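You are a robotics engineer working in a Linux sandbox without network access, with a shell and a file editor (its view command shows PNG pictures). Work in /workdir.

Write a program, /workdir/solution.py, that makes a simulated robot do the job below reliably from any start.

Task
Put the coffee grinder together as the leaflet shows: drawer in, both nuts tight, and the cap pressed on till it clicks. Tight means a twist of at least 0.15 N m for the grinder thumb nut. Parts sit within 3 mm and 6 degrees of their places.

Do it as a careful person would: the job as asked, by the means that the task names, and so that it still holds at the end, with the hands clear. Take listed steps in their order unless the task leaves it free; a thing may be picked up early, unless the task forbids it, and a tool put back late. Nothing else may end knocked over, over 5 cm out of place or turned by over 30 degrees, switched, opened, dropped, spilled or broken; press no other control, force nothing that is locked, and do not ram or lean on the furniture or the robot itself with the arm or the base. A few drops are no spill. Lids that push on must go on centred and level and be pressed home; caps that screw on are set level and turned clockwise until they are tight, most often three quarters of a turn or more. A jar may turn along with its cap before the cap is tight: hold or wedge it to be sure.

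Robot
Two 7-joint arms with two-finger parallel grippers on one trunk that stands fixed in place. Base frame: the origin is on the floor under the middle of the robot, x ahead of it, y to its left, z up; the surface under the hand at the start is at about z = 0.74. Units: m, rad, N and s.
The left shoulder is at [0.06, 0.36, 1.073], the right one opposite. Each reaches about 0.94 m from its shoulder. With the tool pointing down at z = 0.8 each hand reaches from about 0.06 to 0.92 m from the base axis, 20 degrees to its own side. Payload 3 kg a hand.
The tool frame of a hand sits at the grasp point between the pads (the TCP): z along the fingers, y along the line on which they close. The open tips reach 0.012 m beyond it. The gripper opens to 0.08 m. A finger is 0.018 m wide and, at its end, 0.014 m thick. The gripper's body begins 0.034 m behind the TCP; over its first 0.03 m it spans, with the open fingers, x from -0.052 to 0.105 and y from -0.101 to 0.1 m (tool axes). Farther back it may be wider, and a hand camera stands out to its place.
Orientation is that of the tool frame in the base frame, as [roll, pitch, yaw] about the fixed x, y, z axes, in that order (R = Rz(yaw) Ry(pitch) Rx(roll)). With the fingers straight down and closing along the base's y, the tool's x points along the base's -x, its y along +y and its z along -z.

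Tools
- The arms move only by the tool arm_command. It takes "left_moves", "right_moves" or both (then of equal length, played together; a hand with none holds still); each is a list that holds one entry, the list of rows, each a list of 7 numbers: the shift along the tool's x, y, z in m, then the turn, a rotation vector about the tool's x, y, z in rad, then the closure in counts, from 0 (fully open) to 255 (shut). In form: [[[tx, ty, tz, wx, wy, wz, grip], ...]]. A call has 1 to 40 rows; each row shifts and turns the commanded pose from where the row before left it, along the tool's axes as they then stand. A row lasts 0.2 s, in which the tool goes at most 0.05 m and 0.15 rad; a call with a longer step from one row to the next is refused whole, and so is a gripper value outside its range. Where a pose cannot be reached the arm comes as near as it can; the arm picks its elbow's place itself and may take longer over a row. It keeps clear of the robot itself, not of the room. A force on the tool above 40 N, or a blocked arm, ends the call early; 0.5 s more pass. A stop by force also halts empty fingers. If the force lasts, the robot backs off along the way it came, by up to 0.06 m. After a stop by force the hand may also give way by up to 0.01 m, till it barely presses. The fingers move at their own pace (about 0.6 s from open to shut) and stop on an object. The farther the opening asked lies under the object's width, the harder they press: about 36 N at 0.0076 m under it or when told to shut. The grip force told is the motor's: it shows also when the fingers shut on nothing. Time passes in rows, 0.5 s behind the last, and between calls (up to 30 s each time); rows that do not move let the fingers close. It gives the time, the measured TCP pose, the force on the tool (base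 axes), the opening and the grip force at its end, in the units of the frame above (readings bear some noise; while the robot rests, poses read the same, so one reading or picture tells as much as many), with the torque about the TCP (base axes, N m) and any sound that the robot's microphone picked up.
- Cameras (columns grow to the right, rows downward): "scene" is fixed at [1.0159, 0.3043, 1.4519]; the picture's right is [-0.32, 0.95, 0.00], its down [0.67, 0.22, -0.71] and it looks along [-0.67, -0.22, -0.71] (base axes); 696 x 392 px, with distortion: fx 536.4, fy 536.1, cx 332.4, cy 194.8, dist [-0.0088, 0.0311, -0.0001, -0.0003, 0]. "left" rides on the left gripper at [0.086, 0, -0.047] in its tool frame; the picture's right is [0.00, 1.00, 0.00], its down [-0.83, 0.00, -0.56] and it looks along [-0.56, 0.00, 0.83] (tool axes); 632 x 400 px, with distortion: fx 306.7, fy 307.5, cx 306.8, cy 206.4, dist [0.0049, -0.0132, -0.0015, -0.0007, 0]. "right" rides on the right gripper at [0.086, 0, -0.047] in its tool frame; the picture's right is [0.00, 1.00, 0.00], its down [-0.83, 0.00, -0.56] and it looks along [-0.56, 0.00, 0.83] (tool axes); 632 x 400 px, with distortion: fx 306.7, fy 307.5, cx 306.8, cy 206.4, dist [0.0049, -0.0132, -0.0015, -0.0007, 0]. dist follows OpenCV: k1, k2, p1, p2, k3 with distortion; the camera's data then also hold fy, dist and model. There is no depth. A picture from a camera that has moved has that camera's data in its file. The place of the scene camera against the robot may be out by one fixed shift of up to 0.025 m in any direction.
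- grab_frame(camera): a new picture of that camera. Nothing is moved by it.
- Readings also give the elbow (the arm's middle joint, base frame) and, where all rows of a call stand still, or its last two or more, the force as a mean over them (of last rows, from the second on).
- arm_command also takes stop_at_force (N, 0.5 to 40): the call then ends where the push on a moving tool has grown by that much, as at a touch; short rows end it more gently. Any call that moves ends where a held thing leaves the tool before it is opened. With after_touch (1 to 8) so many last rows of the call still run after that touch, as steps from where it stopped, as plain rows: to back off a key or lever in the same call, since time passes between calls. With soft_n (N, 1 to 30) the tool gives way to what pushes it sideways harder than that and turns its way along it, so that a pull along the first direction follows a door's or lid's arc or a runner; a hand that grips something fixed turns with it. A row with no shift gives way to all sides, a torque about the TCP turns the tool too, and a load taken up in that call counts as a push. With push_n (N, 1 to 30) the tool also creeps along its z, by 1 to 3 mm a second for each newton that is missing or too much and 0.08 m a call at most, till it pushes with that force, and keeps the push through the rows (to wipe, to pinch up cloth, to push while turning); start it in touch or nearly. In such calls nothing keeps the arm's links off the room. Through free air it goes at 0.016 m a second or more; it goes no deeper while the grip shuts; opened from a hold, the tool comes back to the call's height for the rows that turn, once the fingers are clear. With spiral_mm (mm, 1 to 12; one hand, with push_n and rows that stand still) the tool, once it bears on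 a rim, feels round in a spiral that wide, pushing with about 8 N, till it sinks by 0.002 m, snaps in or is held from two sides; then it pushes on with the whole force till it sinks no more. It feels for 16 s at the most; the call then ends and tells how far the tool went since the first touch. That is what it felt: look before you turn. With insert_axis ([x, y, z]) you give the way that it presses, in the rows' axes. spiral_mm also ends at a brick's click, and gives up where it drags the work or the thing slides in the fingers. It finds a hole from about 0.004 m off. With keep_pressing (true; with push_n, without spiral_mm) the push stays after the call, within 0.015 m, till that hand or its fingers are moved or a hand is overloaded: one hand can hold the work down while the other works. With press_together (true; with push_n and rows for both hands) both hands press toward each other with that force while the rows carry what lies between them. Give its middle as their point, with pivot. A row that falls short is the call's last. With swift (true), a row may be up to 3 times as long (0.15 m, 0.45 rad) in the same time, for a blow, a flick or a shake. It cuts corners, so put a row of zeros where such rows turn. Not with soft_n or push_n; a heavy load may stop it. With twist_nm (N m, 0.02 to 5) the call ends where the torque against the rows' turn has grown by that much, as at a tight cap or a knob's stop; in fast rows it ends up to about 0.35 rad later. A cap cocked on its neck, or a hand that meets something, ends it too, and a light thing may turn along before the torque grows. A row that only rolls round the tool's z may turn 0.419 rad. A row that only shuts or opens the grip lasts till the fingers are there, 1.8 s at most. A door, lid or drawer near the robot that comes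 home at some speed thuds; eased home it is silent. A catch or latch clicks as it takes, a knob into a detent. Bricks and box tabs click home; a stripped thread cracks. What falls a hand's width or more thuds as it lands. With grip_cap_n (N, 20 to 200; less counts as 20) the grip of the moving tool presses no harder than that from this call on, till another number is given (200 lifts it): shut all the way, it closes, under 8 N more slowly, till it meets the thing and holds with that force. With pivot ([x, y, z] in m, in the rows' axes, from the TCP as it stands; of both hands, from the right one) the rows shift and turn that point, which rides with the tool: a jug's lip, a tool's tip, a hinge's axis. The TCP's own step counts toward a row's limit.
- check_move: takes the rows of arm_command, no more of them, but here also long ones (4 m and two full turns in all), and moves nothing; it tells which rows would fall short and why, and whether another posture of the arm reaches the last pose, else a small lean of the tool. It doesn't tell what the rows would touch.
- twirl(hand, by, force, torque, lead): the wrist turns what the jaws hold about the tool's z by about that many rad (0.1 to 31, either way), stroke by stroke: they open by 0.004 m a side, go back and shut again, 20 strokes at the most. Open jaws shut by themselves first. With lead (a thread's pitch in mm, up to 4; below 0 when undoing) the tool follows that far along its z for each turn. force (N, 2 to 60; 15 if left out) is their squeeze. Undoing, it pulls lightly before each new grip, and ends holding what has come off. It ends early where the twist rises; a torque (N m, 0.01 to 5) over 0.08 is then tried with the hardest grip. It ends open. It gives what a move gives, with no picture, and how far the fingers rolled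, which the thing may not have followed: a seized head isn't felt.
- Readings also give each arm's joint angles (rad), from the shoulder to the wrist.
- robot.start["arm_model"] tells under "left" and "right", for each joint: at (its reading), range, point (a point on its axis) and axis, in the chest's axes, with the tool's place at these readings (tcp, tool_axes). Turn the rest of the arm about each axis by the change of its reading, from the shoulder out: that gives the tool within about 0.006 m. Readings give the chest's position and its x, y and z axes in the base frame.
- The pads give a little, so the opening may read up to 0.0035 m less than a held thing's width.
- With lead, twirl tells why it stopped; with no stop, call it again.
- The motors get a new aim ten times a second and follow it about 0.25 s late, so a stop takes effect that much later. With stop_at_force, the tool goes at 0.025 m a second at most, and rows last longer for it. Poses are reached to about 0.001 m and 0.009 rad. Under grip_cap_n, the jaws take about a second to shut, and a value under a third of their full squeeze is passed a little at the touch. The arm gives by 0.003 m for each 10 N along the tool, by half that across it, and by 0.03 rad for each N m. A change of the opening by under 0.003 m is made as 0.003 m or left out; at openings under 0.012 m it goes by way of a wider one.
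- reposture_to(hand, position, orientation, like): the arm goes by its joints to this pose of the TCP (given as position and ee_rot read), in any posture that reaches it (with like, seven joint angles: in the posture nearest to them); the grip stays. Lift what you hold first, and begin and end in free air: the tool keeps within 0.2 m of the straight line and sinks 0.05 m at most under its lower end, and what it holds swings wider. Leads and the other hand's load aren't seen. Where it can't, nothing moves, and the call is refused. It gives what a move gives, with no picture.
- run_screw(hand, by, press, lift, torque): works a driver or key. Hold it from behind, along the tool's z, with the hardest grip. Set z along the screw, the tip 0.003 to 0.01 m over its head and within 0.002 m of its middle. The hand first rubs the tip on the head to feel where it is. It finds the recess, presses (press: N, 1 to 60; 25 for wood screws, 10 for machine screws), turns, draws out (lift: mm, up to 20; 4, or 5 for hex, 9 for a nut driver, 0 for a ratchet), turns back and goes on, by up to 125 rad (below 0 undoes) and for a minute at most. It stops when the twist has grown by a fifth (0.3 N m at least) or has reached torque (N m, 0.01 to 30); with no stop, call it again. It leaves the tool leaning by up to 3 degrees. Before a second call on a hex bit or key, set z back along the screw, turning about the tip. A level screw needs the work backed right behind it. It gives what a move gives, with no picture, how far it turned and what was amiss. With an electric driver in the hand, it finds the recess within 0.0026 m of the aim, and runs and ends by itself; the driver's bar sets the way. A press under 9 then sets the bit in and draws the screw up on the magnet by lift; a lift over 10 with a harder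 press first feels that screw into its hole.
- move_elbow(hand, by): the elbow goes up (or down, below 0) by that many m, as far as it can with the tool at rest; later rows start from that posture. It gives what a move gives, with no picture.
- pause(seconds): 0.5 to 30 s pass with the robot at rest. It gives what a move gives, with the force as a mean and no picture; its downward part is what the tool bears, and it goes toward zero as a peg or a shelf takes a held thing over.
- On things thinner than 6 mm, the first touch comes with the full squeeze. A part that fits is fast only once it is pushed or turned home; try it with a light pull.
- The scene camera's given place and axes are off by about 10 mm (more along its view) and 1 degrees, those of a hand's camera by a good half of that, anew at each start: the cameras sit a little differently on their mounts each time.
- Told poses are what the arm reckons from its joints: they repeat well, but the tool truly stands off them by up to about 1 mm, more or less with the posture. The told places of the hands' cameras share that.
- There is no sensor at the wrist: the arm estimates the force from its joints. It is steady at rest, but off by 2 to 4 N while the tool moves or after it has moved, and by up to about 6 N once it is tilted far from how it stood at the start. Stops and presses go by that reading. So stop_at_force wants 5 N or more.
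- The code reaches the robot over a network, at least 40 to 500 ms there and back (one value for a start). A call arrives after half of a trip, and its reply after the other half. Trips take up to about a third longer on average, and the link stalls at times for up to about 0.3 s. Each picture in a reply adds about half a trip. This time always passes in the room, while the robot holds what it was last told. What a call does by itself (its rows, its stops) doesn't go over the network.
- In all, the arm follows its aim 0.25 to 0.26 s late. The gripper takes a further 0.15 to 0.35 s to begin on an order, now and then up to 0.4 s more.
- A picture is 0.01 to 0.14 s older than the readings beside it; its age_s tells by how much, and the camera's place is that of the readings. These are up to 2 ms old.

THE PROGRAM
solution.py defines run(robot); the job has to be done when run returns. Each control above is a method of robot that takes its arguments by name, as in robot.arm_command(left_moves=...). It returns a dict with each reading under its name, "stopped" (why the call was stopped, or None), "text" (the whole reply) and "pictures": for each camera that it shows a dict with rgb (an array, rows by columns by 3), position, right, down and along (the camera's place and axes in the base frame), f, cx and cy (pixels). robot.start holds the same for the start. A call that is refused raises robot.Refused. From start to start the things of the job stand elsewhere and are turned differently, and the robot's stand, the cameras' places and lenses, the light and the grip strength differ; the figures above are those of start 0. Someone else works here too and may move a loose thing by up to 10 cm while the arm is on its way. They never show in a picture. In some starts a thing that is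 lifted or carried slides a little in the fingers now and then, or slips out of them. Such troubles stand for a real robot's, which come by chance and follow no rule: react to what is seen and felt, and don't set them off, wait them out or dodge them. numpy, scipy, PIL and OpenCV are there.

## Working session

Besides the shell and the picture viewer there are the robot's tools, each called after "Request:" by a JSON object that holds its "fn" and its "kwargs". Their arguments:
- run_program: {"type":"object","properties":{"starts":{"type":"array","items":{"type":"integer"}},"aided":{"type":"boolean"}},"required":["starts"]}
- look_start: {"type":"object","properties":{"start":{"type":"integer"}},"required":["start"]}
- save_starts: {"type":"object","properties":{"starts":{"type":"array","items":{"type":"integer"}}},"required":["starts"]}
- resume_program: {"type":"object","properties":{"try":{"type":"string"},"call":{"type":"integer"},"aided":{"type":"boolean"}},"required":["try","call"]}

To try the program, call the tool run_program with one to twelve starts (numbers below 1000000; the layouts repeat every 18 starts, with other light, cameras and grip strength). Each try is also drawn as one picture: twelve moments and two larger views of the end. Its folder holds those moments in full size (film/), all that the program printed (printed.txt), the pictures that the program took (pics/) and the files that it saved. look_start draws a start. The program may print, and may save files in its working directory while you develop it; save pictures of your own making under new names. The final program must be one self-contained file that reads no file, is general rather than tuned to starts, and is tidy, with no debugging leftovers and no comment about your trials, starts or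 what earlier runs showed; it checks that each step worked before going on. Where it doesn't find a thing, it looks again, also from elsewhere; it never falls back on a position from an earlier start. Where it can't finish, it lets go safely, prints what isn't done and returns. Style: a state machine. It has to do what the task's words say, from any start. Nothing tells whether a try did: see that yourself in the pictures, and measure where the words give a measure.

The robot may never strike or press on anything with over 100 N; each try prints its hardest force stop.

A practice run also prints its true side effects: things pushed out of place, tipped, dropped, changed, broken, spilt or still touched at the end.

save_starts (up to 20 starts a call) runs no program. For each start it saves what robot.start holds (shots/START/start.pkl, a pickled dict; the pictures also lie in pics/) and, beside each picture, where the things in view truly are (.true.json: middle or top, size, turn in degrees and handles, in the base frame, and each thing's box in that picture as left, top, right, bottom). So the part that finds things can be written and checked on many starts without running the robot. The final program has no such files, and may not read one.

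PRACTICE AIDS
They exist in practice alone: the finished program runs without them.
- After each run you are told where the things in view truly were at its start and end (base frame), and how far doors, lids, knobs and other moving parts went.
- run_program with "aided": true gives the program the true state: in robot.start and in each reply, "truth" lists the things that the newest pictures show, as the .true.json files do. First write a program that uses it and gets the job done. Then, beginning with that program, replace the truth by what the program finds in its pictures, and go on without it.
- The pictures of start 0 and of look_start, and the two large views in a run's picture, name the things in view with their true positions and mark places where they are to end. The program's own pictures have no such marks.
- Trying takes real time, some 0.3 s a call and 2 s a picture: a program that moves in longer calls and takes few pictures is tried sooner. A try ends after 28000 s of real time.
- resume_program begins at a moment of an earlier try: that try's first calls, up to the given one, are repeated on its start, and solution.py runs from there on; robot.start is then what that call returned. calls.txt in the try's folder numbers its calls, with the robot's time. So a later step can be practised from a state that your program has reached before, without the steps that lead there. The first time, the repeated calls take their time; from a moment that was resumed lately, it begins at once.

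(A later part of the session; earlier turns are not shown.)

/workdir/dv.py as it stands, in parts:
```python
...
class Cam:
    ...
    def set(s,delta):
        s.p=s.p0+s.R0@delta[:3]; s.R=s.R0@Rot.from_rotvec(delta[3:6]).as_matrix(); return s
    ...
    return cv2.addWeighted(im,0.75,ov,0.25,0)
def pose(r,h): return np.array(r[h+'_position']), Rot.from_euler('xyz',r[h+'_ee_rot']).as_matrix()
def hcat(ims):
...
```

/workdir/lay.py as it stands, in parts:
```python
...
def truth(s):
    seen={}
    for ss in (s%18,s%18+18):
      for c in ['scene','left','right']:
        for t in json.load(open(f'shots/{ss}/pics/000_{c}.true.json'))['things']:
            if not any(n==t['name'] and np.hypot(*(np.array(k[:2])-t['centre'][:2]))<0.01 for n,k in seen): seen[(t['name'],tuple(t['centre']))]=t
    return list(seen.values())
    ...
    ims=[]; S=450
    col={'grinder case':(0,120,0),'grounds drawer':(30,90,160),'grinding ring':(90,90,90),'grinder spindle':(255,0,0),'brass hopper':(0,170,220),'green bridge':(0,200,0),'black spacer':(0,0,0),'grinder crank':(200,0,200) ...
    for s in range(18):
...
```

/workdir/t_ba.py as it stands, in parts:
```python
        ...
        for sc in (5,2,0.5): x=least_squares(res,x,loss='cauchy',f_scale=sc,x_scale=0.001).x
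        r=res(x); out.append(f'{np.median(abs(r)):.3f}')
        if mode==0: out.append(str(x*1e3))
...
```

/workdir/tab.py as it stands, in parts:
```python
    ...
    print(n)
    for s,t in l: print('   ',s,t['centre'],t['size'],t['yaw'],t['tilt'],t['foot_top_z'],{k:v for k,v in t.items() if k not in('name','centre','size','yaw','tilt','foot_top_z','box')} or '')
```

```bash
cd /workdir && sed -i "s/out.append(f'{np.median(abs(r)):.3f}')/out.append(f'{np.median(abs(r)[abs(r)<1.5]):.3f} {(abs(r)<1.5).sum()}')/" t_ba.py && python3 t_ba.py
```

```text
36 953 0.185 441 [ 0.53 -5.54  1.15 11.46  5.45 -3.1 ] 0.185 441 0.192 439
37 1108 0.189 522 [ 1.91  5.17 -7.2  -0.05 -2.54 -0.57] 0.192 521 0.206 521
38 1024 0.225 439 [ -4.47   5.8    9.28  12.64   3.05 -10.83] 0.286 431 0.324 426
39 556 0.199 254 [-0.6  -3.39  7.76  1.65  5.53  4.71] 0.274 251 0.285 248
40 704 0.209 331 [ 5.95 -1.33  4.02 -3.29 -2.34  5.77] 0.213 333 0.219 335
41 1061 0.196 457 [2.89 0.44 4.93 0.77 7.49 3.3 ] 0.223 456 0.277 445
42 508 0.141 181 [ 4.16  2.79 -4.39  2.73  7.62  3.53] 0.158 179 0.180 178
43 967 0.172 467 [-2.18 -0.86 -2.36 -5.22 -1.67  6.76] 0.190 466 0.227 459
44 759 0.232 360 [-2.25  4.22 -1.83 10.47  8.62  7.82] 0.201 362 0.282 360
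45 1016 0.202 515 [ 7.46  3.38  7.81 -1.17 -0.26 -3.45] 0.204 516 0.227 517
46 615 0.196 299 [-4.75 -3.21 -9.49 -2.22 -4.38 -6.23] 0.227 296 0.262 294
47 1074 0.184 506 [ 6.05  5.52  3.68 -5.8   4.57  4.25] 0.178 507 0.186 509
```

```bash
mkdir -p /workdir/src && cd /workdir/src && cat > a_shapes.py <<'E'
"""Puts the coffee grinder together, step by step as its leaflet shows.

The hand cameras calibrate themselves on a survey of the table. Each part is found by matching
a solid model of it to the pictures, carried with a grasp that is clear and in reach at both
ends, lined up by sight, set in by touch and then checked. A state machine runs the steps.
"""
import itertools
from dataclasses import dataclass, field

import cv2
import numpy as np
from scipy.optimize import least_squares
from scipy.spatial import cKDTree
from scipy.spatial.transform import Rotation

MM = 0.001
UP = np.array([0.0, 0.0, 1.0])


class Trouble(Exception):
    """A step did not go as planned; the state machine decides how to go on."""


# ---------------------------------------------------------------------------------------------
# Poses and solids
# ---------------------------------------------------------------------------------------------

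def pose_of(position=(0, 0, 0), turn=(0, 0, 0)):
    """The 4 x 4 pose with this position and rotation vector."""
    pose = np.eye(4)
    pose[:3, :3] = Rotation.from_rotvec(turn).as_matrix()
    pose[:3, 3] = position
    return pose


def level(position, yaw=0.0):
    return pose_of(position, (0, 0, yaw))


def inverse(pose):
    return np.linalg.inv(pose)


def place(pose, points):
    return points @ pose[:3, :3].T + pose[:3, 3]


def shifted(pose, shift):
    return pose_of(shift) @ pose


def raised(pose, height):
    return shifted(pose, height * UP)


def turn_of(pose):
    return Rotation.from_matrix(pose[:3, :3]).as_rotvec()


def yaw_of(pose):
    return np.arctan2(pose[1, 0], pose[0, 0])


def wrap(angle):
    return (angle + np.pi) % (2 * np.pi) - np.pi


def norm(vectors):
    return np.linalg.norm(vectors, axis=-1)


def unit(vectors):
    return vectors / np.maximum(norm(vectors), 1e-12)[..., None]


def spread(low, high, step):
    """Evenly spaced values from low to high, both included."""
    return np.linspace(low, high, max(2, int(np.ceil(abs(high - low) / step)) + 1))


def grid(*axes):
    return np.stack(np.meshgrid(*axes, indexing='ij'), -1)


class Box:
    """A cuboid, given by its ranges along x, y and z in mm."""

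    def __init__(self, paint, x, y, z):
        self.paint = paint
        self.low, self.high = np.sort([x, y, z]).T * MM
        points, tangents = [], []
        for axis, i, j in itertools.product(range(3), (0, 1), (0, 1)):
            count = int(np.clip((self.high - self.low)[axis] / (5 * MM), 2, 20))
            share = np.zeros((count, 3))
            share[:, axis] = (np.arange(count) + 1) / (count + 1)
            share[:, (axis + 1) % 3], share[:, (axis + 2) % 3] = i, j
            points.append(self.low + share * (self.high - self.low))
            tangents.append(np.tile(np.eye(3)[axis], (count, 1)))
        self._edges = np.vstack(points), np.vstack(tangents)

    def edges(self, eye):
        return self._edges

    def surface(self, step):
        points = grid(*[spread(a, b, step) for a, b in zip(self.low, self.high)]).reshape(-1, 3)
        return points[(np.isclose(points, self.low) | np.isclose(points, self.high)).any(1)]

    def hit(self, origins, directions, skip):
        """How far each ray runs to the first face beyond skip; inf where it meets none."""
        directions = np.where(np.abs(directions) < 1e-9, 1e-9, directions)
        a, b = (self.low - origins) / directions, (self.high - origins) / directions
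        enter, leave = np.minimum(a, b).max(1), np.maximum(a, b).min(1)
        met = (leave > enter + 1e-5) & (leave > skip)
        return np.where(met, np.where(enter > skip, enter, leave), np.inf)

    def distance(self, points):
        outside = np.maximum(self.low - points, points - self.high)
        return norm(np.maximum(outside, 0)) + np.minimum(outside.max(-1), 0)


class Lathe:
    """A turned solid, given by its outline as (radius, height) in mm, from the bottom outward."""

    def __init__(self, paint, outline, at=(0, 0, 0), turn=(0, 0, 0)):
        self.paint = paint
        self.pose = pose_of(np.array(at) * MM, turn)
        self.back = inverse(self.pose)
        self.corners = np.array(outline, float) * MM
        self.sides = np.roll(self.corners, -1, 0) - self.corners

    def edges(self, eye):
        """Points and tangents of the sharp rims and of the outline seen from the eye."""
        x, y, height = place(self.back, eye)
        off, bearing = max(np.hypot(x, y), 1e-9), np.arctan2(y, x)
        points, tangents = [], []
        for (r, z), side, before in zip(self.corners, self.sides, np.roll(self.sides, 1, 0)):
            if r > 0:
                count = int(np.clip(r / (0.5 * MM), 14, 48))
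                angle = np.linspace(0, 2 * np.pi, count, endpoint=False)
                if unit(side) @ unit(before) > 0.8:
                    out = off * np.cos(angle - bearing) - r
                    facing = [s[1] * out - s[0] * (height - z) for s in (side, before)]
                    angle = angle[facing[0] * facing[1] < 0]
                points.append(np.c_[r * np.cos(angle), r * np.sin(angle), z + 0 * angle])
                tangents.append(np.c_[-np.sin(angle), np.cos(angle), 0 * angle])
            if abs(side[1]) > 1.5 * MM and max(r, r + side[0]) > 0:
                slope = side[0] / side[1]
                cosine = (r + slope * (height - z)) / off
                count = int(np.clip(abs(side[1]) / (2.5 * MM), 1, 16))
                radii, heights = ([r, z] + np.outer(np.arange(count) + 0.5, side) / count).T
                for sign in (-1, 1) if abs(cosine) < 1 else ():
                    angle = bearing + sign * np.arccos(cosine)
                    c, s = np.cos(angle), np.sin(angle)
                    points.append(np.c_[radii * c, radii * s, heights])
                    tangents.append(np.tile(unit(np.array([slope * c, slope * s, 1])), (count, 1)))
        return place(self.pose, np.vstack(points)), np.vstack(tangents) @ self.pose[:3, :3].T

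    def surface(self, step):
        rings = []
        for corner, side in zip(self.corners, self.sides):
            for r, z in corner + np.outer(spread(0, 1, step / norm(side))[:-1], side):
                angle = spread(0, 2 * np.pi, min(0.8, step / max(r, 1e-4)))[:-1]
                rings.append(np.c_[r * np.cos(angle), r * np.sin(angle), z + 0 * angle])
        return place(self.pose, np.vstack(rings))

    def hit(self, origins, directions, skip):
        o, d = place(self.back, origins), directions @ self.pose[:3, :3]
        first = np.full(len(o), np.inf)
        with np.errstate(divide='ignore', invalid='ignore'):
            for (r, z), (dr, dz) in zip(self.corners, self.sides):
                if dz == 0:
                    t = (z - o[:, 2]) / d[:, 2]
                    found = [(t, (norm(o[:, :2] + t[:, None] * d[:, :2]) - r) / dr)]
                else:
                    radius, growth = r + dr / dz * (o[:, 2] - z), dr / dz * d[:, 2]
                    a = (d[:, :2] ** 2).sum(1) - growth ** 2
                    b = (o[:, :2] * d[:, :2]).sum(1) - radius * growth
                    root = np.sqrt(b * b - a * ((o[:, :2] ** 2).sum(1) - radius ** 2) - 1e-16)
                    found = [(t, (o[:, 2] + t * d[:, 2] - z) / dz)
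                             for t in ((root - b) / a, (-root - b) / a)]
                for t, share in found:
                    first = np.where((t > skip) & (t < first) & (abs(share - 0.5) <= 0.5), t, first)
        return first


def tube(paint, outer, inner, height):
    return Lathe(paint, [(inner, 0), (outer, 0), (outer, height), (inner, height)])


def hole(radius, height, x=0):
    """The dark mouth of a bore in a level face."""
    return Lathe('hole', [(0, height), (radius, height), (0, height + 0.05)], at=(x, 0, 0))


def both(half):
    return -half, half


class Shape:
    """Solids in the frame of a thing, whose origin is under its bore, at its foot."""

    def __init__(self, solids, period):
        self.solids = solids
        self.period = period    # it looks the same after this turn about z; 0 if it is round
        self.cloud = np.vstack([s.surface(4 * MM) for s in solids])
        self.middle = (self.cloud.min(0) + self.cloud.max(0)) / 2
        self.radius = norm(self.cloud - self.middle).max()

    def edges(self, eye):
        points, tangents = zip(*[s.edges(eye) for s in self.solids])
        return np.vstack(points), np.vstack(tangents)

    def hit(self, origins, directions, skip=0.4 * MM):
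        """For each ray, the distance to the first solid that it meets, and which one that is."""
        hits = np.array([s.hit(origins, directions, skip) for s in self.solids])
        return hits.min(0), hits.argmin(0)


STUD_X, STUD_TOP, PLATE_TOP, SPINDLE_TOP = 50, 131, 72, 164

SHAPES = {
    'case': Shape([
        Box('green', both(62), (-60, 62), (60, PLATE_TOP)), hole(20.5, PLATE_TOP),
        Box('brown', both(64), (-60, 64), (0, 10)), Box('brown', both(56), both(56), (46, 60)),
        Box('brown', (-56, -29), both(56), (10, 46)), Box('brown', (29, 56), both(56), (10, 46)),
        Box('brown', both(29), (30, 55), (10, 46)),
        *[Lathe(None, [(0, 79), (5.5, 79), (5.5, 112), (3, 112), (3, 130), (2, STUD_TOP),
                       (0, STUD_TOP)], at=(x, 0, 0)) for x in both(STUD_X)]], 2 * np.pi),
    'drawer': Shape([
        Box('wood', (-27.5, -23.7), (0, 81), (0.5, 32.5)),
        Box('wood', (23.7, 27.5), (0, 81), (0.5, 32.5)),
        Box('wood', both(23.7), (77.2, 81), (0.5, 32.5)),
        Box('wood', both(23.7), (0, 77.2), (0.5, 4)),
        Box('brown', both(33), (-8, 0), (0, 36)),
        Lathe('steel', [(0, 8), (3.8, 8), (3.8, 17), (8, 17), (8, 27), (0, 27)],
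              at=(0, 0, 18), turn=(np.pi / 2, 0, 0))], 2 * np.pi),
    'ring': Shape([tube('iron', 19.8, 13.5, 24), hole(13.5, 24)], 0),
    'spindle': Shape([Lathe(None, [(0, 0), (13, 0), (5, 27), (3.9, 28), (3.9, 102.8), (2.7, 104),
                                   (0, 104)])], 0),
    'block': Shape([Box('wood', both(28), both(28), (0, 20)), hole(13.8, 20)], np.pi / 2),
    'hopper': Shape([Lathe('brass', [(21, 0), (23.6, 0), (23.6, 12), (32.9, 23.5), (37, 36),
                                     (34.8, 36), (30.9, 24), (21, 12)])], 0),
    'bridge': Shape([Box('green', both(62), both(10), (0, 8)), hole(4.6, 8),
                     *[hole(3.6, 8, x) for x in both(STUD_X)]], np.pi),
    'rest': Shape([Box('wood', (x - 4, x + 4), both(20), (0, 12)) for x in both(35)], np.pi),
    'nut': Shape([Lathe('steel', [(3.25, 0), (8, 0), (8, 3), (11.6, 3), (11.6, 14), (3.25, 14)]),
                  hole(3.25, 14)], 0),
    'spacer': Shape([tube('black', 9, 4.35, 20)], 0),
    'crank': Shape([
        tube('steel', 9.3, 4.25, 16), hole(4.25, 16), Box('steel', (8, 72), both(5.3), (0, 4.5)),
        Lathe('red', [(0, 4.5), (7.8, 4.5), (7.8, 10), (12.8, 21), (13.6, 28), (12.4, 32),
                      (10.3, 35), (5, 37.5), (0, 38)], at=(70, 0, 0))], 2 * np.pi),
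    'cap': Shape([Lathe('red', [(0, 0), (9, 0), (9, 10.6), (7.8, 13.2), (5, 15.2), (0, 16)])], 0),
}


@dataclass(eq=False)
class Body:
    """A shape at a pose in the base frame."""
    shape: Shape
    pose: np.ndarray

    @property
    def position(self):
        return self.pose[:3, 3]

    @property
    def middle(self):
        return place(self.pose, self.shape.middle)

    @property
    def cloud(self):
        return place(self.pose, self.shape.cloud)

    def hides(self, points, eye):
        """Which of the points this body keeps the eye from seeing."""
        toward = unit(eye - points)
        near = norm(np.cross(self.middle - points, toward)) < self.shape.radius + MM
        hidden = np.zeros(len(points), bool)
        if near.any():
            reach, _ = self.shape.hit(place(inverse(self.pose), points[near]),
                                      toward[near] @ self.pose[:3, :3])
            hidden[near] = reach < norm(eye - points[near])
        return hidden


def finger_boxes(gap, grown=0.0):
    """The two fingers at this opening, in the tool frame, grown by so many mm."""
    inner = gap / MM / 2
    return [Box(None, both(half + grown), (side * (inner - grown), side * (inner + thick + grown)),
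                (back, front + grown))
            for side in (-1, 1)
            for half, thick, back, front in ((9, 14, -5, 12), (10, 20, -13, -5), (11, 27, -34, -13))]


HAND_BOXES = [
    Box(None, both(21), both(101), (-64, -34)), Box(None, both(32), both(104), (-105, -64)),
    Box(None, (-52, -20), both(16), (-82, -46)), Box(None, (75, 110), both(14), (-82, -47)),
    Box(None, (20, 100), both(16), (-110, -70)), Box(None, both(48), both(48), (-250, -105))]
E
cd /workdir && python3 - <<'E'
import time;t=time.time()
exec(open('src/a_shapes.py').read())
print(time.time()-t,{k:(len(s.cloud),len(s.edges(np.array([.1,.1,.3]))[0])) for k,s in SHAPES.items()})
E
```

```text
1.190439224243164 {'case': (10225, 1113), 'drawer': (2134, 524), 'ring': (540, 195), 'spindle': (558, 124), 'block': (784, 131), 'hopper': (1080, 324), 'bridge': (544, 146), 'rest': (228, 96), 'nut': (199, 140), 'spacer': (160, 96), 'crank': (680, 224), 'cap': (147, 36)}
```

```bash
cd /workdir/src && cat > b_views.py <<'E'


# ---------------------------------------------------------------------------------------------
# Pictures and the calibration of the hand cameras
# ---------------------------------------------------------------------------------------------

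TABLE = 0.74
WORK_AREA = (0.18, 0.96), (-0.46, 0.40)


@dataclass(eq=False)
class Eye:
    """What is learnt about one hand camera."""
    correction: np.ndarray = field(default_factory=lambda: np.eye(4))
    white: np.ndarray = field(default_factory=lambda: np.full(3, 110.0))
    seats: list = field(default_factory=list)

    @property
    def seat(self):
        """The camera's told pose in the tool frame, averaged over the pictures so far."""
        seats = np.array(self.seats)
        return pose_of(seats[:, :3, 3].mean(0),
                       Rotation.from_matrix(seats[:, :3, :3]).mean().as_rotvec())


class View:
    """One picture, with the camera's pose and the fingers that stand in it."""

    def __init__(self, eye, picture, tool, gap):
        axes = np.array([picture['right'], picture['down'], picture['along']], float).T
        self.told = pose_of(picture['position'], Rotation.from_matrix(axes).as_rotvec())
        self.eye = eye
        eye.seats.append(inverse(tool) @ self.told)
        self.tool = self.told @ inverse(eye.seat)
        self.fingers = Body(Shape(finger_boxes(gap, 1.5), 0), self.tool)
        self.focal = np.array([picture['f'], picture.get('fy', picture['f'])], float)
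        self.centre = np.array([picture['cx'], picture['cy']], float)
        self.distortion = np.array(picture.get('dist', np.zeros(5)), float)
        self.rgb = np.ascontiguousarray(picture['rgb'])
        self.image = cv2.GaussianBlur(self.rgb.astype(np.float32), (0, 0), 0.6)
        self.size = np.array(self.rgb.shape[1::-1])
        self.features = None

    @property
    def pose(self):
        return self.told @ self.eye.correction

    def project(self, points):
        """Pixels of points in the base frame; far outside the picture for those out of sight."""
        local = place(inverse(self.pose), points)
        flat = local[..., :2] / np.maximum(local[..., 2:], 1e-6)
        flat[np.abs(flat).max(-1) > 1.6] = 1.6
        x, y = flat[..., 0], flat[..., 1]
        k1, k2, p1, p2, k3 = self.distortion
        r = x * x + y * y
        gain = 1 + r * (k1 + r * (k2 + r * k3))
        bent = np.stack([x * gain + 2 * p1 * x * y + p2 * (r + 2 * x * x),
                         y * gain + 2 * p2 * x * y + p1 * (r + 2 * y * y)], -1)
        return bent * self.focal + self.centre

    def rays(self, pixels):
        """Unit rays through these pixels, in the camera's axes."""
        flat = (np.reshape(pixels, (-1, 1, 2)) - self.centre) / self.focal
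        flat = cv2.undistortPoints(flat, np.eye(3), self.distortion)[:, 0]
        return unit(np.c_[flat, np.ones(len(flat))])

    def holds(self, pixels, border=3):
        return ((pixels >= border) & (pixels < self.size - 1 - border)).all(-1)

    def sees(self, points, scenery):
        """Which points are in the picture and hidden by nothing."""
        seen = self.holds(self.project(points))
        for body in (self.fingers, *scenery):
            if seen.any():
                seen[seen] = ~body.hides(points[seen], self.pose[:3, 3])
        return seen

    def pixel_size(self, point):
        return norm(point - self.pose[:3, 3]) / self.focal[0]

    def colours(self, points):
        """Colours at these points, as shares of the table's colour."""
        return sample(self.image, self.project(points)[:, None])[:, 0] / self.eye.white

    def keypoints(self):
        if self.features is None:
            grey = cv2.cvtColor(self.rgb, cv2.COLOR_RGB2GRAY)
            grey = np.clip(grey * (120.0 / grey.mean()), 0, 255).astype(np.uint8)
            sift = cv2.SIFT_create(2000, contrastThreshold=0.015, enable_precise_upscale=True)
            keys, descriptors = sift.detectAndCompute(grey, None)
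            pixels = np.array([key.pt for key in keys])
            self.features = (self.rays(pixels), descriptors) if len(keys) > 1 else ([], None)
        return self.features


def sample(image, pixels, mode=cv2.INTER_LINEAR):
    return cv2.remap(image, pixels.astype(np.float32), None, mode, borderMode=cv2.BORDER_REPLICATE)


def matched_rays(first, second):
    (rays_a, descriptors_a), (rays_b, descriptors_b) = first.keypoints(), second.keypoints()
    if not len(rays_a) or not len(rays_b):
        return np.zeros((0, 3)), np.zeros((0, 3))
    good = [best for best, other in cv2.BFMatcher().knnMatch(descriptors_a, descriptors_b, k=2)
            if best.distance < 0.75 * other.distance]
    return rays_a[[m.queryIdx for m in good]], rays_b[[m.trainIdx for m in good]]


def triangulate(first, second, rays_a, rays_b):
    """Where matched rays meet, and by how many pixels they miss each other."""
    pose_a, pose_b = first.pose, second.pose
    a, b = rays_a @ pose_a[:3, :3].T, rays_b @ pose_b[:3, :3].T
    base = pose_b[:3, 3] - pose_a[:3, 3]
    across_a, across_b = np.cross(unit(base), a), np.cross(unit(base), b)
    miss = (across_a * b).sum(1) / np.hypot(norm(across_a), norm(across_b))
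    cosine = (a * b).sum(1)
    depth = (a @ base - cosine * (b @ base)) / np.maximum(1 - cosine ** 2, 1e-9)
    return pose_a[:3, 3] + a * depth[:, None], miss * first.focal[0], depth


def calibrate(views):
    """Corrects the cameras' mounts so that matched features agree; returns these as points."""
    pairs = []
    for first, second in itertools.combinations(views, 2):
        if norm(first.told[:3, 3] - second.told[:3, 3]) > 0.06:
            a, b = matched_rays(first, second)
            points, miss, depth = triangulate(first, second, a, b)
            keep = (abs(miss) < 20) & (depth > 0.13) & (points[:, 2] > TABLE - 0.15)
            if keep.sum() >= 5:
                pairs.append((first, second, a[keep], b[keep]))
    if len(pairs) < 3:
        raise Trouble('the pictures share too few features to calibrate the cameras')
    eyes = list(dict.fromkeys(view.eye for view in views))
    doubt = np.tile([7 * MM] * 3 + [0.012] * 3, len(eyes))

    def misses(values):
        for eye, value in zip(eyes, (values * doubt).reshape(-1, 6)):
            eye.correction = pose_of(value[:3], value[3:])
        return np.concatenate([triangulate(*pair)[1] for pair in pairs] + [0.3 * values])

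    values = np.zeros(len(doubt))
    for scale in (5, 2, 0.5):
        values = least_squares(misses, values, loss='cauchy', f_scale=scale).x
    misses(values)
    met = [triangulate(*pair) for pair in pairs]
    return np.vstack([points[abs(miss) < 1] for points, miss, _ in met])


def table_grid(step):
    return grid(*[np.arange(low, high, step) for low, high in WORK_AREA], [TABLE])[:, :, 0]


def balance_white(views, scenery):
    """Takes each camera's measure of colour from the grey table top."""
    points = table_grid(0.012).reshape(-1, 3)
    for eye in {view.eye for view in views}:
        colours = np.vstack([view.colours(points)[view.sees(points, scenery)]
                             for view in views if view.eye is eye]) * eye.white
        greyish = (colours.max(1) < 1.45 * colours.min(1)) & (colours.min(1) > 20)
        if greyish.sum() > 100:
            eye.white = np.median(colours[greyish], 0)
E
cd /workdir && cat > dev.py <<'E'
import glob,pickle,time,json,sys
SRC=''.join(open(f).read() for f in sorted(glob.glob('/workdir/src/[a-z]_*.py')))
exec(compile(SRC,'SRC','exec'))
np.set_printoptions(precision=2,suppress=True,linewidth=170)
from lay import truth
from dv import hcat,vcat
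def tool_of(r,h): return pose_of(r[h+'_position'],Rotation.from_euler('xyz',r[h+'_ee_rot']).as_rotvec())
def load_survey(path):
    eyes={'left':Eye(),'right':Eye()}
    return eyes,[View(eyes[l['hand']],l['pic'],tool_of(l['r'],l['hand']),l['r'][l['hand']+'_finger_gap']) for l in pickle.load(open(path,'rb'))]
NAMES={'grinder case':('case',[0,-.002]),'grounds drawer':('drawer',[0,-.027]),'grinding ring':('ring',[0,0]),'grinder spindle':('spindle',[0,0]),'brass hopper':('hopper',[0,0]),'green bridge':('bridge',[0,0]),'black spacer':('spacer',[0,0]),'grinder crank':('crank',[-.0375,0]),'grinder thumb nut':('nut',[0,0]),'red dome cap':('cap',[0,0]),'spindle block':('block',[0,0]),'bridge rest':('rest',[0,0])}
def true_bodies(s):
    o=[]
    for t in truth(s):
        if t['name'] in NAMES:
            k,off=NAMES[t['name']]; o.append((k,Body(SHAPES[k],level([*t['centre'][:2],t['foot_top_z'][0]],np.radians(t['yaw']))@pose_of([*off,0]))))
    return o
def overlay(v,bodies,scenery=(),sc=3,pad=12,maxs=400):
    uv=[]
    for b in bodies:
        P,T=b.shape.edges(place(inverse(b.pose),v.pose[:3,3])); P=place(b.pose,P); uv.append(v.project(P[v.sees(P,list({*bodies,*scenery}))]))
    uv=np.vstack(uv)
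    if not len(uv): return np.zeros((10,10,3),np.uint8)
    lo=np.clip(uv.min(0)-pad,0,None).astype(int); hi=np.minimum(uv.max(0)+pad,v.size).astype(int); sc=min(sc,maxs/max(hi-lo))
    im=cv2.resize(v.rgb[lo[1]:hi[1],lo[0]:hi[0],::-1],None,fx=sc,fy=sc,interpolation=cv2.INTER_CUBIC); im=(255*(im/255.)**0.7).astype(np.uint8)
    for u in (uv-lo+.5)*sc-.5: cv2.circle(im,tuple(np.round(u*16).astype(int)),12,(255,0,255),-1,cv2.LINE_AA,4)
    return im
E
cat > t_col.py <<'E'
from dev import *
from collections import defaultdict
C=defaultdict(list)
for s in range(36,48):
    t=time.time(); eyes,V=load_survey(f'runs/008_start{s}/log.pkl'); P=calibrate(V); B=true_bodies(s); sc=[b for k,b in B]
    lf=[t for t in truth(s) if t['name']=='grinder leaflet'][0]
    sc.append(Body(Shape([Box(None,both(210),(-97,97),(0,100))],0),level([*lf['centre'][:2],.74])))
    balance_white(V,sc); c=eyes['left'].correction
    print(s,len(P),c[:3,3]*1e3,turn_of(c)*1e3,eyes['left'].white,round(time.time()-t,1),np.median(P[abs(P[:,2]-.74)<.01,2]))
    for k,b in B:
        g=grid(np.arange(-.09,.09,.002),np.arange(-.09,.09,.002),[.3]).reshape(-1,3); d=np.tile(-UP,(len(g),1))
        h,i=b.shape.hit(g,d); ok=np.isfinite(h)
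        for e in ([.002,0,0],[-.002,0,0],[0,.002,0],[0,-.002,0]):
            if k not in('hopper','drawer'): ok&=(b.shape.hit(g+e,d)[1]==i)&np.isfinite(b.shape.hit(g+e,d)[0])
        W=place(b.pose,g[ok]+d[ok]*h[ok,None]); pn=np.array([str(x.paint) for x in b.shape.solids])[i[ok]]
        for v in V:
            m=v.sees(W,sc)
            if m.any():
                col=v.colours(W[m])
                for p in set(pn[m]): C[k,p].append(col[pn[m]==p])
for k,l in sorted(C.items()):
    c=np.vstack(l)+0.03; f=np.c_[c.mean(1),np.log(c[:,0]/c[:,1]),np.log(c[:,2]/c[:,1])]
    print(k,len(c),*np.percentile(f,[5,25,50,75,95],axis=0).T)
E
python3 t_col.py
```

```text
36 610 [ 0.65 -5.73  1.93] [11.89  5.25 -3.35] [117.92 116.3  105.19] 1.7 0.743031943749153
37 622 [ 2.31  5.04 -6.58] [ 0.56 -3.47 -0.43] [132.75 123.85 108.6 ] 1.7 0.7434898374573219
38 635 [-5.05  6.53  6.85] [ 11.17   4.68 -11.96] [128.23 123.94 116.41] 1.5 0.7440120052411787
39 342 [-0.54 -3.85  8.34] [0.3  5.54 2.9 ] [95.84 91.51 81.1 ] 1.2 0.7413478525404806
40 440 [ 6.28 -1.65  4.78] [-3.32 -3.11  5.05] [134.08 132.44 118.84] 1.1 0.7416715476512821
41 575 [2.92 0.09 5.23] [0.04 7.27 3.71] [130.56 130.38 126.06] 1.5 0.7422925939928446
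42 287 [ 4.29  2.63 -4.68] [1.64 7.07 2.77] [135.54 138.35 135.6 ] 1.2 0.7450392033299731
43 626 [-2.69 -0.5  -3.18] [-5.4  -0.56  6.83] [148.57 148.21 139.15] 1.3 0.7439429426144888
44 511 [-2.17  3.63 -2.3 ] [7.68 7.96 8.75] [134.06 130.25 121.3 ] 1.0 0.7440516703425044
45 650 [7.69 3.23 7.99] [-1.26 -0.72 -3.64] [107.68 105.37  98.66] 1.7 0.7430962820460405
46 474 [-4.12 -3.99 -6.31] [-2.34 -6.1  -4.72] [117.95 110.92  94.45] 1.5 0.7437811764639816
47 641 [6.57 4.72 4.67] [-7.08  3.1   4.8 ] [136.73 137.45 129.54] 1.4 0.7414860932133989
('block', np.str_('hole')) 2584 [0.28 0.34 0.4  0.47 0.6 ] [0.28 0.36 0.41 0.45 0.51] [-0.8  -0.64 -0.55 -0.45 -0.31]
('block', np.str_('wood')) 31735 [0.71 0.91 0.99 1.05 1.13] [0.25 0.29 0.3  0.32 0.35] [-0.43 -0.39 -0.37 -0.35 -0.29]
('bridge', np.str_('green')) 26523 [0.4  0.47 0.5  0.54 0.62] [-0.46 -0.42 -0.38 -0.32 -0.19] [-0.28 -0.25 -0.22 -0.2  -0.13]
('bridge', np.str_('hole')) 272 [0.09 0.14 0.21 0.31 0.5 ] [-0.65 -0.42 -0.29 -0.09  0.22] [-0.67 -0.5  -0.38 -0.26 -0.16]
('cap', np.str_('red')) 2841 [0.43 0.54 0.62 0.72 0.91] [0.26 0.79 1.01 1.16 1.3 ] [-0.16 -0.09 -0.05 -0.02  0.04]
('case', np.str_('None')) 669 [0.45 0.72 0.95 1.17 1.5 ] [-0.24 -0.01  0.03  0.06  0.12] [-0.22 -0.09 -0.04 -0.01  0.03]
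('case', np.str_('green')) 191634 [0.39 0.49 0.54 0.6  0.83] [-0.46 -0.39 -0.35 -0.29 -0.14] [-0.28 -0.24 -0.22 -0.18 -0.08]
('case', np.str_('hole')) 17230 [0.07 0.12 0.18 0.23 0.33] [-0.64 -0.12  0.05  0.09  0.14] [-0.41 -0.14 -0.02  0.02  0.07]
('crank', np.str_('hole')) 303 [0.06 0.14 0.26 0.57 1.16] [0.   0.07 0.11 0.16 0.3 ] [-0.42 -0.19 -0.12 -0.05  0.02]
('crank', np.str_('red')) 6003 [0.51 0.6  0.67 0.77 1.03] [0.37 0.84 1.07 1.2  1.32] [-0.16 -0.11 -0.07 -0.03  0.03]
('crank', np.str_('steel')) 5027 [0.64 0.85 1.   1.33 1.91] [-0.01  0.04  0.08  0.11  0.17] [-0.1  -0.06 -0.03 -0.    0.06]
('drawer', np.str_('brown')) 7964 [0.47 0.62 0.68 0.77 0.97] [0.12 0.31 0.39 0.44 0.49] [-0.41 -0.31 -0.25 -0.17 -0.05]
('drawer', np.str_('steel')) 2597 [0.61 0.94 1.28 1.56 1.79] [0.   0.02 0.03 0.05 0.18] [-0.09 -0.01  0.    0.02  0.05]
('drawer', np.str_('wood')) 54573 [0.2  0.5  0.72 0.87 1.23] [0.2  0.27 0.32 0.37 0.58] [-0.67 -0.44 -0.36 -0.29 -0.22]
('hopper', np.str_('brass')) 30933 [0.24 0.34 0.43 0.6  0.98] [0.15 0.32 0.44 0.55 0.7 ] [-1.43 -1.18 -0.96 -0.6  -0.24]
('nut', np.str_('hole')) 119 [0.1  0.16 0.3  0.52 1.05] [0.01 0.09 0.15 0.22 0.32] [-0.45 -0.23 -0.13 -0.07  0.03]
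('nut', np.str_('steel')) 5732 [0.65 0.81 1.05 1.36 1.99] [-0.01  0.04  0.08  0.11  0.14] [-0.1  -0.06 -0.04 -0.01  0.06]
('rest', np.str_('wood')) 1605 [0.41 0.65 0.81 0.9  1.  ] [0.05 0.2  0.26 0.29 0.32] [-0.44 -0.37 -0.33 -0.3  -0.22]
('ring', np.str_('hole')) 6692 [0.05 0.12 0.18 0.27 0.52] [-0.07 -0.01  0.02  0.06  0.18] [-0.18 -0.06 -0.01  0.03  0.07]
('ring', np.str_('iron')) 3882 [0.53 0.73 0.9  1.16 1.67] [-0.    0.02  0.04  0.05  0.09] [-0.01  0.03  0.04  0.05  0.08]
('spacer', np.str_('black')) 1210 [0.15 0.22 0.28 0.44 0.79] [0.01 0.04 0.08 0.11 0.16] [-0.12 -0.06 -0.02  0.    0.03]
('spindle', np.str_('None')) 2991 [0.36 0.46 0.53 0.64 0.99] [0.05 0.22 0.31 0.37 0.43] [-0.59 -0.47 -0.35 -0.22 -0.04]
```

```bash
cd /workdir/src && sed -i "s/'brown'/'wood'/g; s/'iron'/'grey'/g; s/'steel'/'grey'/g; s/'black', 9/'dark', 9/; s/Lathe('hole'/Lathe('dark'/" a_shapes.py && cat > c_sight.py <<'E'


# ---------------------------------------------------------------------------------------------
# Fitting shapes to pictures
# ---------------------------------------------------------------------------------------------

PAINTS = ('green', 'red', 'brass', 'wood', 'dark', 'grey')


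def ramp(value, zero, one):
    return np.clip((value - zero) / (one - zero), 0, 1)


def paint_shares(colours):
    """How well colours, given as shares of the table's, agree with each of PAINTS (0 to 1)."""
    colours = colours + 0.04
    light = colours.mean(-1)
    red, blue = np.log(colours[..., 0] / colours[..., 1]), np.log(colours[..., 2] / colours[..., 1])
    redness = ramp(red + blue, 0.2, 0.5)
    return np.stack([
        ramp(red, -0.04, -0.18), redness, ramp(blue, -0.3, -0.6),
        ramp(red - blue, 0.22, 0.45) * (1 - redness), ramp(light, 0.55, 0.3),
        ramp(abs(red - 0.03) + abs(blue), 0.45, 0.25) * ramp(light, 0.25, 0.45)], -1)


def facing_points(shape, eye, step):
    """Painted points of a shape that an eye far off (in the shape's frame) sees, and their paints."""
    along = unit(shape.middle - eye)
    first = unit(np.cross(along, [0.6, 0.8, 0.01]))
    ticks = spread(-shape.radius, shape.radius, step)
    aims = shape.middle + grid(ticks, ticks).reshape(-1, 2) @ [first, np.cross(along, first)]
    rays = unit(aims - eye)
    reach, solid = shape.hit(np.tile(eye, (len(rays), 1)), rays)
    paints = np.array([PAINTS.index(s.paint) if s.paint else -1 for s in shape.solids])[solid]
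    keep = np.isfinite(reach) & (paints >= 0)
    return eye + rays[keep] * reach[keep, None], paints[keep]


def seen_edges(body, view, scenery):
    """The body's edge points that the view sees (in the body's frame), their pixels and normals."""
    local, tangents = body.shape.edges(place(inverse(body.pose), view.pose[:3, 3]))
    points = place(body.pose, local)
    seen = view.sees(points, {body, *scenery})
    pixels = view.project(points[seen])
    run = view.project(place(body.pose, local[seen] + 1e-4 * tangents[seen])) - pixels
    return local[seen], pixels, unit(run[:, ::-1] * [-1, 1])


def seek_edges(view, pixels, normals, reach):
    """Offset in pixels, along each normal, of the likeliest edge, and that edge's contrast."""
    steps = np.arange(-reach - 1, reach + 1.01, 0.5)
    line = pixels[:, None] + steps[None, :, None] * normals[:, None]
    aside = (normals[:, ::-1] * [-1.5, 1.5])[:, None]
    profile = sum(sample(view.image, line + k * aside, cv2.INTER_CUBIC) for k in (-1, 0, 1)) / 3
    rise = norm(profile[:, 2:] - profile[:, :-2])
    peaks = (rise[:, 1:-1] >= rise[:, 2:]) & (rise[:, 1:-1] > rise[:, :-2])
    merit = peaks * rise[:, 1:-1] * np.exp(-0.5 * (steps[2:-2] / reach) ** 2)
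    rows, best = np.arange(len(pixels)), merit.argmax(1) + 1
    before, peak, after = rise[rows, best - 1], rise[rows, best], rise[rows, best + 1]
    offset = steps[best + 1] + 0.25 * (before - after) / np.minimum(before - 2 * peak + after, -1e-6)
    light = profile[rows, best + 1].mean(1) + 0.22 * view.eye.white.mean()
    return offset, np.where(merit.max(1) > 0, peak / light, 0)


def edge_matches(body, view, scenery, reach):
    """Edge points of the body with the pixels where they show, sought within reach (m)."""
    local, pixels, normals = seen_edges(body, view, scenery)
    if len(local) < 6:
        return None
    span = max(1.5, reach / view.pixel_size(body.middle))
    offset, contrast = seek_edges(view, pixels, normals, span)
    return local, pixels + offset[:, None] * normals, normals, ramp(contrast, 0.03, 0.15), span


def leeway(shift, turn):
    """How far a pose may be off, along (mm) and about (degrees) three axes."""
    return np.r_[np.multiply(shift, MM), np.radians(turn)] + 1e-6


FLAT = leeway((30, 30, 0.6), (0.02, 0.02, 30))
MOUNT = leeway((2, 2, 2), (0.3, 0.3, 0.3))
POSTURE = leeway((0.25, 0.25, 0.25), (0.04, 0.04, 0.04))


def refine(bodies, views, scenery, doubt=FLAT, reaches=(2.5, 1.5, 1.0), axes=np.eye(3), mounts=False):
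    """Moves the bodies till their edges lie on those in the views.

    doubt is the leeway of their poses along the given axes. With mounts, the cameras' mounts
    are corrected as well, and each view may be off by as much as the arm's reckoning is.
    """
    eyes = list(dict.fromkeys(view.eye for view in views)) if mounts else []
    unknowns = [*bodies, *eyes, *(views if mounts else ())]
    slots = {thing: 6 * i + np.arange(6) for i, thing in enumerate(unknowns)}
    doubts = np.concatenate([doubt] * len(bodies) + [MOUNT] * len(eyes) + [POSTURE] * len(views))
    stiffness = doubts[:6 * len(unknowns)] ** -2
    total = np.zeros(len(stiffness))
    for reach in reaches:
        pairs = [(body, view, edge_matches(body, view, scenery, reach * MM))
                 for body in bodies for view in views]
        for _ in range(4):
            system, pull = np.diag(stiffness), -stiffness * total
            for body, view, matches in pairs:
                if matches is None:
                    continue
                local, targets, normals, weights, span = matches
                points = place(body.pose, local)
                pixels = view.project(points)
                slope = np.stack([((view.project(points + 1e-5 * axis) - pixels) * normals).sum(1)
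                                  for axis in np.eye(3)], 1) / 1e-5
                miss = ((pixels - targets) * normals).sum(1)
                rows, columns = np.c_[slope @ axes, np.cross(points - body.position, slope) @ axes], slots[body]
                if mounts:
                    camera = view.pose
                    swing = np.cross(points - camera[:3, 3], slope)
                    moved = -np.c_[slope @ camera[:3, :3], swing @ camera[:3, :3]]
                    miss = miss + moved @ total[slots[view]]
                    rows, columns = np.c_[rows, moved, moved], np.r_[columns, slots[view.eye], slots[view]]
                weights = weights / (1 + (miss / (0.3 * span)) ** 2)
                system[np.ix_(columns, columns)] += (rows.T * weights) @ rows
                pull[columns] -= (rows.T * weights) @ miss
            step = np.linalg.solve(system, pull)
            total += step
            for body in bodies:
                shift, turn = step[slots[body]].reshape(2, 3) @ axes.T
                body.pose = pose_of(body.position + shift, turn) @ pose_of(-body.position) @ body.pose
            for eye in eyes:
                eye.correction = eye.correction @ pose_of(*step[slots[eye]].reshape(2, 3))


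def agreement(body, views, scenery):
    """How well the views bear out the body's edges and its paints (0 to 1 each), and how many
    edge points they see."""
    edges, paints = [np.zeros(0)], {}
    for view in views:
        local, pixels, normals = seen_edges(body, view, scenery)
        if len(local) < 6:
            continue
        near = max(1.0, 0.5 * MM / view.pixel_size(body.middle))
        offset, contrast = seek_edges(view, pixels, normals, 2 * near)
        edges.append(ramp(contrast, 0.03, 0.09) * ramp(abs(offset), 1.3 * near, 0.7 * near))
        eye = place(inverse(body.pose), view.pose[:3, 3])
        points, kinds = facing_points(body.shape, eye, body.shape.radius / 16)
        points = place(body.pose, points)
        seen = view.sees(points, set(scenery) - {body})
        if seen.any():
            shares = paint_shares(view.colours(points[seen]))
            for kind in set(kinds[seen]):
                paints.setdefault(kind, []).extend(shares[kinds[seen] == kind, kind])
    edges = np.concatenate(edges)
    if not len(edges):
        return 0.0, 0.0, 0
    weights = np.sqrt([len(shares) for shares in paints.values()])
    paint = weights @ [np.mean(shares) for shares in paints.values()] / weights.sum() if paints else 1.0
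    return edges.mean(), paint, len(edges)


class Sweep:
    """Maps of edges and paints at any height over a patch of the table, merged from some views."""

    CELL, LAYER = 1.5 * MM, 5 * MM

    def __init__(self, views, area, scenery=()):
        self.views = views
        self.points = grid(*[np.arange(low, high, self.CELL) for low, high in area], [0.0])[:, :, 0]
        self.scenery = scenery
        self.layers = {}

    def layer(self, number):
        """Two maps of the edges' doubled direction, then one for each of PAINTS."""
        if number not in self.layers:
            points = self.points + (TABLE + number * self.LAYER) * UP
            size = points.shape[1::-1]
            sums, counts = 0, 0.35
            for view in self.views:
                coarse = points[::4, ::4]
                seen = view.sees(coarse.reshape(-1, 3), self.scenery).reshape(coarse.shape[:2])
                if not seen.any():
                    continue
                seen = cv2.resize(cv2.erode(seen.astype(np.float32), None), size)
                blur = 0.4 * self.CELL / view.pixel_size(coarse.reshape(-1, 3)).min()
                image = cv2.GaussianBlur(view.image, (0, 0), blur) / view.eye.white.astype(np.float32)
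                colours = sample(image, view.project(points))
                shade = np.log(colours + 0.25)
                dx = cv2.Sobel(shade, cv2.CV_32F, 0, 1, scale=0.125)
                dy = cv2.Sobel(shade, cv2.CV_32F, 1, 0, scale=0.125)
                xx, yy, xy = (dx * dx).sum(2), (dy * dy).sum(2), (dx * dy).sum(2)
                edges = np.dstack([yy - xx, -2 * xy]) / (xx + yy + 0.07 ** 2)[..., None]
                sums = sums + np.dstack([edges, paint_shares(colours)]) * seen[..., None]
                counts = counts + seen[..., None]
            merged = np.broadcast_to(sums / counts, points.shape[:2] + (2 + len(PAINTS),))
            self.layers[number] = np.ascontiguousarray(merged.transpose(2, 0, 1), np.float32)
        return self.layers[number]

    @staticmethod
    def stencil(body):
        """What the body shows from above: edge points with directions, and weighted paint points."""
        eye = body.middle + 0.4 * UP
        local_eye = place(inverse(body.pose), eye)
        points, tangents = body.shape.edges(local_eye)
        points, tangents = place(body.pose, points), tangents @ body.pose[:3, :3].T
        keep = np.flatnonzero(~body.hides(points, eye) & (abs(tangents[:, 2]) < 0.5))
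        keep = keep[::1 + len(keep) // 90]
        inside, paints = facing_points(body.shape, local_eye, body.shape.radius / 9)
        inside = place(body.pose, inside)
        counts = np.bincount(paints)
        weights = counts[paints] ** -0.5 / np.sqrt(counts).sum()
        outside = inside[:, None] + 5 * MM * grid([-1, 1], [-1, 1], [0]).reshape(-1, 3)
        outside, around = outside.reshape(-1, 3), np.repeat(paints, 4)
        free = np.flatnonzero((cKDTree(body.cloud[:, :2]).query(outside[:, :2])[0] > 3.5 * MM)
                              & (around != PAINTS.index('grey')))
        free = free[::1 + len(free) // 40]
        return (points[keep], np.arctan2(tangents[keep, 1], tangents[keep, 0]),
                np.r_[inside, outside[free]], np.r_[paints, around[free]],
                np.r_[weights, np.full(len(free), -0.5 / max(len(free), 1))])

    def best_poses(self, body, allowed, count, period):
        """The likeliest poses of a body that rests as the given one does, but anywhere, at any yaw."""
        edges, directions, patches, paints, weights = self.stencil(body)
        centre = body.middle * [1, 1, 0]
        rows, columns = self.points.shape[:2]
        best, best_yaw = np.full((rows, columns), -1, np.float32), np.zeros((rows, columns))
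        yaws = spread(0, period, 2.5 * self.CELL / body.shape.radius)[:-1]
        for yaw in yaws:
            marks = [(edges, np.zeros(len(edges), int), np.cos(2 * (directions + yaw)) / len(edges)),
                     (edges, np.ones(len(edges), int), np.sin(2 * (directions + yaw)) / len(edges)),
                     (patches, 2 + paints, 0.6 * weights)]
            score = np.zeros((rows, columns), np.float32)
            for points, channels, factors in marks:
                points = place(level(-TABLE * UP, yaw), points - centre)
                cells = np.rint(points / [self.CELL, self.CELL, self.LAYER]).astype(int)
                for (i, j, k), channel, factor in zip(cells, channels, factors.astype(np.float32)):
                    score[max(-i, 0):rows - max(i, 0), max(-j, 0):columns - max(j, 0)] += factor * (
                        self.layer(k)[channel, max(i, 0):rows + min(i, 0), max(j, 0):columns + min(j, 0)])
            best_yaw[score > best] = yaw
            best = np.maximum(best, score)
        best[~allowed(self.points)] = -1
        poses = []
        for _ in range(count):
            cell = np.unravel_index(best.argmax(), best.shape)
            if best[cell] > 0.15:
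                poses.append((level(self.points[cell], best_yaw[cell]) @ shifted(body.pose, -centre), best[cell]))
            best[norm(self.points - self.points[cell]) < 12 * MM] = -1
        return poses


def find_leaflet(landmarks, views):
    """The leaning leaflet as a body: its origin is at the middle of its foot, y toward the parts."""
    points = landmarks[(landmarks[:, 2] > TABLE + 0.01) & (landmarks[:, 2] < TABLE + 0.3)]
    random, on_sheet = np.random.default_rng(0), np.zeros(len(points), bool)
    for _ in range(1500 if len(points) > 20 else 0):
        a, b, c = points[random.choice(len(points), 3, replace=False)]
        normal = unit(np.cross(b - a, c - a))
        near = abs((points - a) @ normal) < 3 * MM
        if 0.3 < abs(normal[2]) < 0.8 and abs(normal[1]) > 0.5 and near.sum() > on_sheet.sum():
            on_sheet = near
    if on_sheet.sum() < 20:
        raise Trouble('the leaflet was not found')
    points = points[on_sheet]
    middle = points.mean(0)
    normal = np.linalg.svd(points - middle, full_matrices=False)[2][2]
    normal *= np.sign(normal[2])
    ahead = unit(normal * [1, 1, 0])
    foot = middle * [1, 1, 0] + TABLE * UP + ahead * (middle[2] - TABLE) * normal[2] / (normal @ ahead)
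    pose = level(foot, np.arctan2(-ahead[0], ahead[1])) @ pose_of(turn=(np.arcsin(normal[2]), 0, 0))
    sheet = Shape([Box(None, both(210), (-1, 0), (0, 328))], 2 * np.pi)
    along = place(inverse(pose), points)[:, 0]
    low, high = np.percentile(along, [99, 1]) + [-0.22, 0.22]
    choices = [Body(sheet, pose @ pose_of((x, 0, 0))) for x in spread(low, high, 1.5 * MM)]
    return max(choices, key=lambda body: agreement(body, views, ())[0])
E
cd /workdir && cat > t_det.py <<'E'
from dev import *
for s in map(int,sys.argv[1:]):
    t=time.time(); eyes,V=load_survey(f'runs/008_start{s}/log.pkl'); P=calibrate(V); B=true_bodies(s)
    lf=find_leaflet(P,V); T=[t for t in truth(s) if t['name']=='grinder leaflet'][0]
    print(s,'leaflet',(lf.position-T['centre'])*1e3,np.degrees(yaw_of(lf.pose)),T['yaw'],np.degrees(np.arcsin(lf.pose[2,1])),agreement(lf,V,()),round(time.time()-t,1))
    balance_white(V,[lf]); sw=Sweep(V,WORK_AREA,[lf]); found=[]
    for k in ['case','hopper','drawer','bridge','block','crank','ring','cap','spacer','nut']:
        t=time.time(); b=Body(SHAPES[k],level([0,0,TABLE+(.012 if k=='bridge' else 0)]))
        def allowed(p):
            l=place(inverse(level(lf.position,yaw_of(lf.pose))),p); ok=~((abs(l[...,0])<.21)&(l[...,1]<0))
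            for f in found: ok&=cKDTree(f.cloud[:,:2]).query(p[...,:2],distance_upper_bound=.01)[0]>.007
            return ok
        out=[]
        for pose,sc in sw.best_poses(b,allowed,3,b.shape.period):
            c=Body(b.shape,pose); refine([c],V,[lf]+found); a=agreement(c,V,[lf]+found)
            tb=min([x for kk,x in B if kk==k],key=lambda x:norm(x.position-c.position)); e=(c.position-tb.position)*1e3
            out.append((a[0]*a[1],c,f"{'OK' if norm(e)<4 else '--'} {sc:.2f} {a[0]:.2f} {a[1]:.2f} {a[2]}"+(f" {np.round(e,1)}" if norm(e)<4 else '')))
        print('  ',k,' | '.join(o[2] for o in out),round(time.time()-t,1))
        out.sort(key=lambda o:-o[0]); found+= [o[1] for o in out[:2 if k=='nut' else 1]]
    t=time.time(); c0=eyes['left'].correction.copy(); refine(found,V,[lf]+found,mounts=True,doubt=leeway((30,30,1),(.02,.02,30))); d=inverse(c0)@eyes['left'].correction
    print('  mount',d[:3,3]*1e3,turn_of(d)*1e3,np.array([f.position[2]-TABLE for f in found])*1e3,round(time.time()-t,1))
E
python3 t_det.py 36 39
```

```text
36 leaflet [  -2.54   97.98 -133.  ] 0.6682826410841932 -179.0 29.69312982698235 (np.float64(0.5116095386961802), 1.0, 210) 1.9
   case OK 1.03 0.79 0.93 2848 [-0.9 -0.3 -0.5] | -- 0.64 0.33 0.78 2847 | -- 0.61 0.28 0.78 2945 12.3
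   hopper OK 1.20 0.73 0.87 1097 [-0.6  0.2 -0.7] | -- 0.51 0.33 0.57 1106 | -- 0.45 0.28 0.57 1123 6.8
   drawer OK 1.02 0.83 0.97 1318 [-0.8  0.2 -0.4] | -- 0.87 0.48 0.93 1308 | -- 0.70 0.46 0.84 1325 6.0
   bridge OK 1.27 0.92 0.93 714 [-0.7 -0.5 -0.5] | -- 0.74 0.52 0.60 643 | -- 0.74 0.51 0.71 708 2.1
   block OK 1.13 0.93 0.80 553 [-0.5 -0.6 -0.6] | -- 0.53 0.29 0.25 595 | -- 0.50 0.48 0.57 535 1.7
   crank OK 1.11 0.85 0.89 708 [-0.6  0.7 -0.4] | OK 0.69 0.50 0.55 726 [-0.6  0.7 -0.5] | OK 0.68 0.42 0.53 804 [-0.6  0.7 -0.5] 3.7
   ring OK 1.21 0.81 0.90 774 [-1.5 -0.6 -0.5] | -- 0.70 0.36 0.62 313 | -- 0.59 0.33 0.62 260 0.7
   cap OK 1.12 0.98 0.95 137 [-1.4 -0.1 -0.4] | -- 0.62 0.60 0.00 54 | -- 0.61 0.48 0.00 73 0.5
   spacer OK 0.82 0.93 0.77 331 [-1.  -0.2 -0.5] | -- 0.54 0.41 0.43 177 | -- 0.51 0.37 0.40 190 0.7
   nut OK 1.19 0.83 0.87 349 [-1.1 -0.4 -0.5] | OK 1.19 0.85 0.88 346 [-1.1  0.4 -0.5] | -- 0.76 0.86 0.19 206 0.7
  mount [ 0.33 -0.13  0.14] [-0.72 -0.76  0.91] [-0.47 -0.74 -0.2  11.42 -0.49 -0.51 -0.39 -0.43 -0.49 -0.6  -0.66] 1.2
39 leaflet [   1.66  100.99 -133.  ] 0.11646808587692796 180.0 30.012676271181324 (np.float64(0.6431820632488155), 1.0, 182) 1.9
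   case OK 0.98 0.78 0.97 2812 [1.6 0.6 0. ] | -- 0.61 0.27 0.77 2850 | -- 0.61 0.34 0.82 2812 12.9
   hopper OK 1.12 0.75 0.88 618 [1.  1.  0.6] | -- 0.55 0.40 0.56 721 | -- 0.53 0.38 0.60 691 6.9
   drawer OK 1.05 0.79 0.97 1567 [0.2 0.7 0. ] | -- 0.90 0.51 0.95 1576 | -- 0.81 0.49 0.87 1542 6.4
   bridge OK 1.16 0.94 0.92 589 [ 2.   0.9 -0.5] | -- 0.71 0.48 0.55 586 | -- 0.67 0.46 0.53 620 2.2
   block OK 1.03 0.92 0.79 576 [0.9 1.4 0.6] | -- 0.52 0.24 0.27 525 | -- 0.49 0.43 0.57 549 1.6
   crank OK 1.14 0.92 0.94 793 [ 1.9  0.6 -0.1] | -- 0.87 0.54 0.86 799 | OK 0.72 0.52 0.51 795 [ 2.   0.7 -0.4] 4.1
   ring OK 1.28 0.82 0.91 644 [ 1.3 -0.1  0. ] | -- 0.62 0.51 0.31 331 | -- 0.52 0.49 0.63 130 0.6
   cap OK 1.09 0.96 0.93 171 [1.4 1.2 0.3] | -- 0.49 0.80 0.00 159 | -- 0.44 0.42 0.00 143 0.7
   spacer OK 1.00 0.95 0.81 351 [ 1.2  0.7 -0.3] | -- 0.42 0.14 0.49 100 | -- 0.41 0.15 0.56 144 0.6
   nut OK 1.18 0.89 0.89 368 [ 0.8  0.6 -0.3] | OK 0.83 0.91 0.87 254 [1.6 0.8 0. ] | -- 0.67 0.61 0.79 74 0.7
  mount [ 0.42  0.83 -1.02] [ 2.15 -1.48  1.65] [ 0.05  0.59  0.45 11.39  0.04 -0.15  0.15  0.13 -0.25 -0.2  -0.17] 1.2
```

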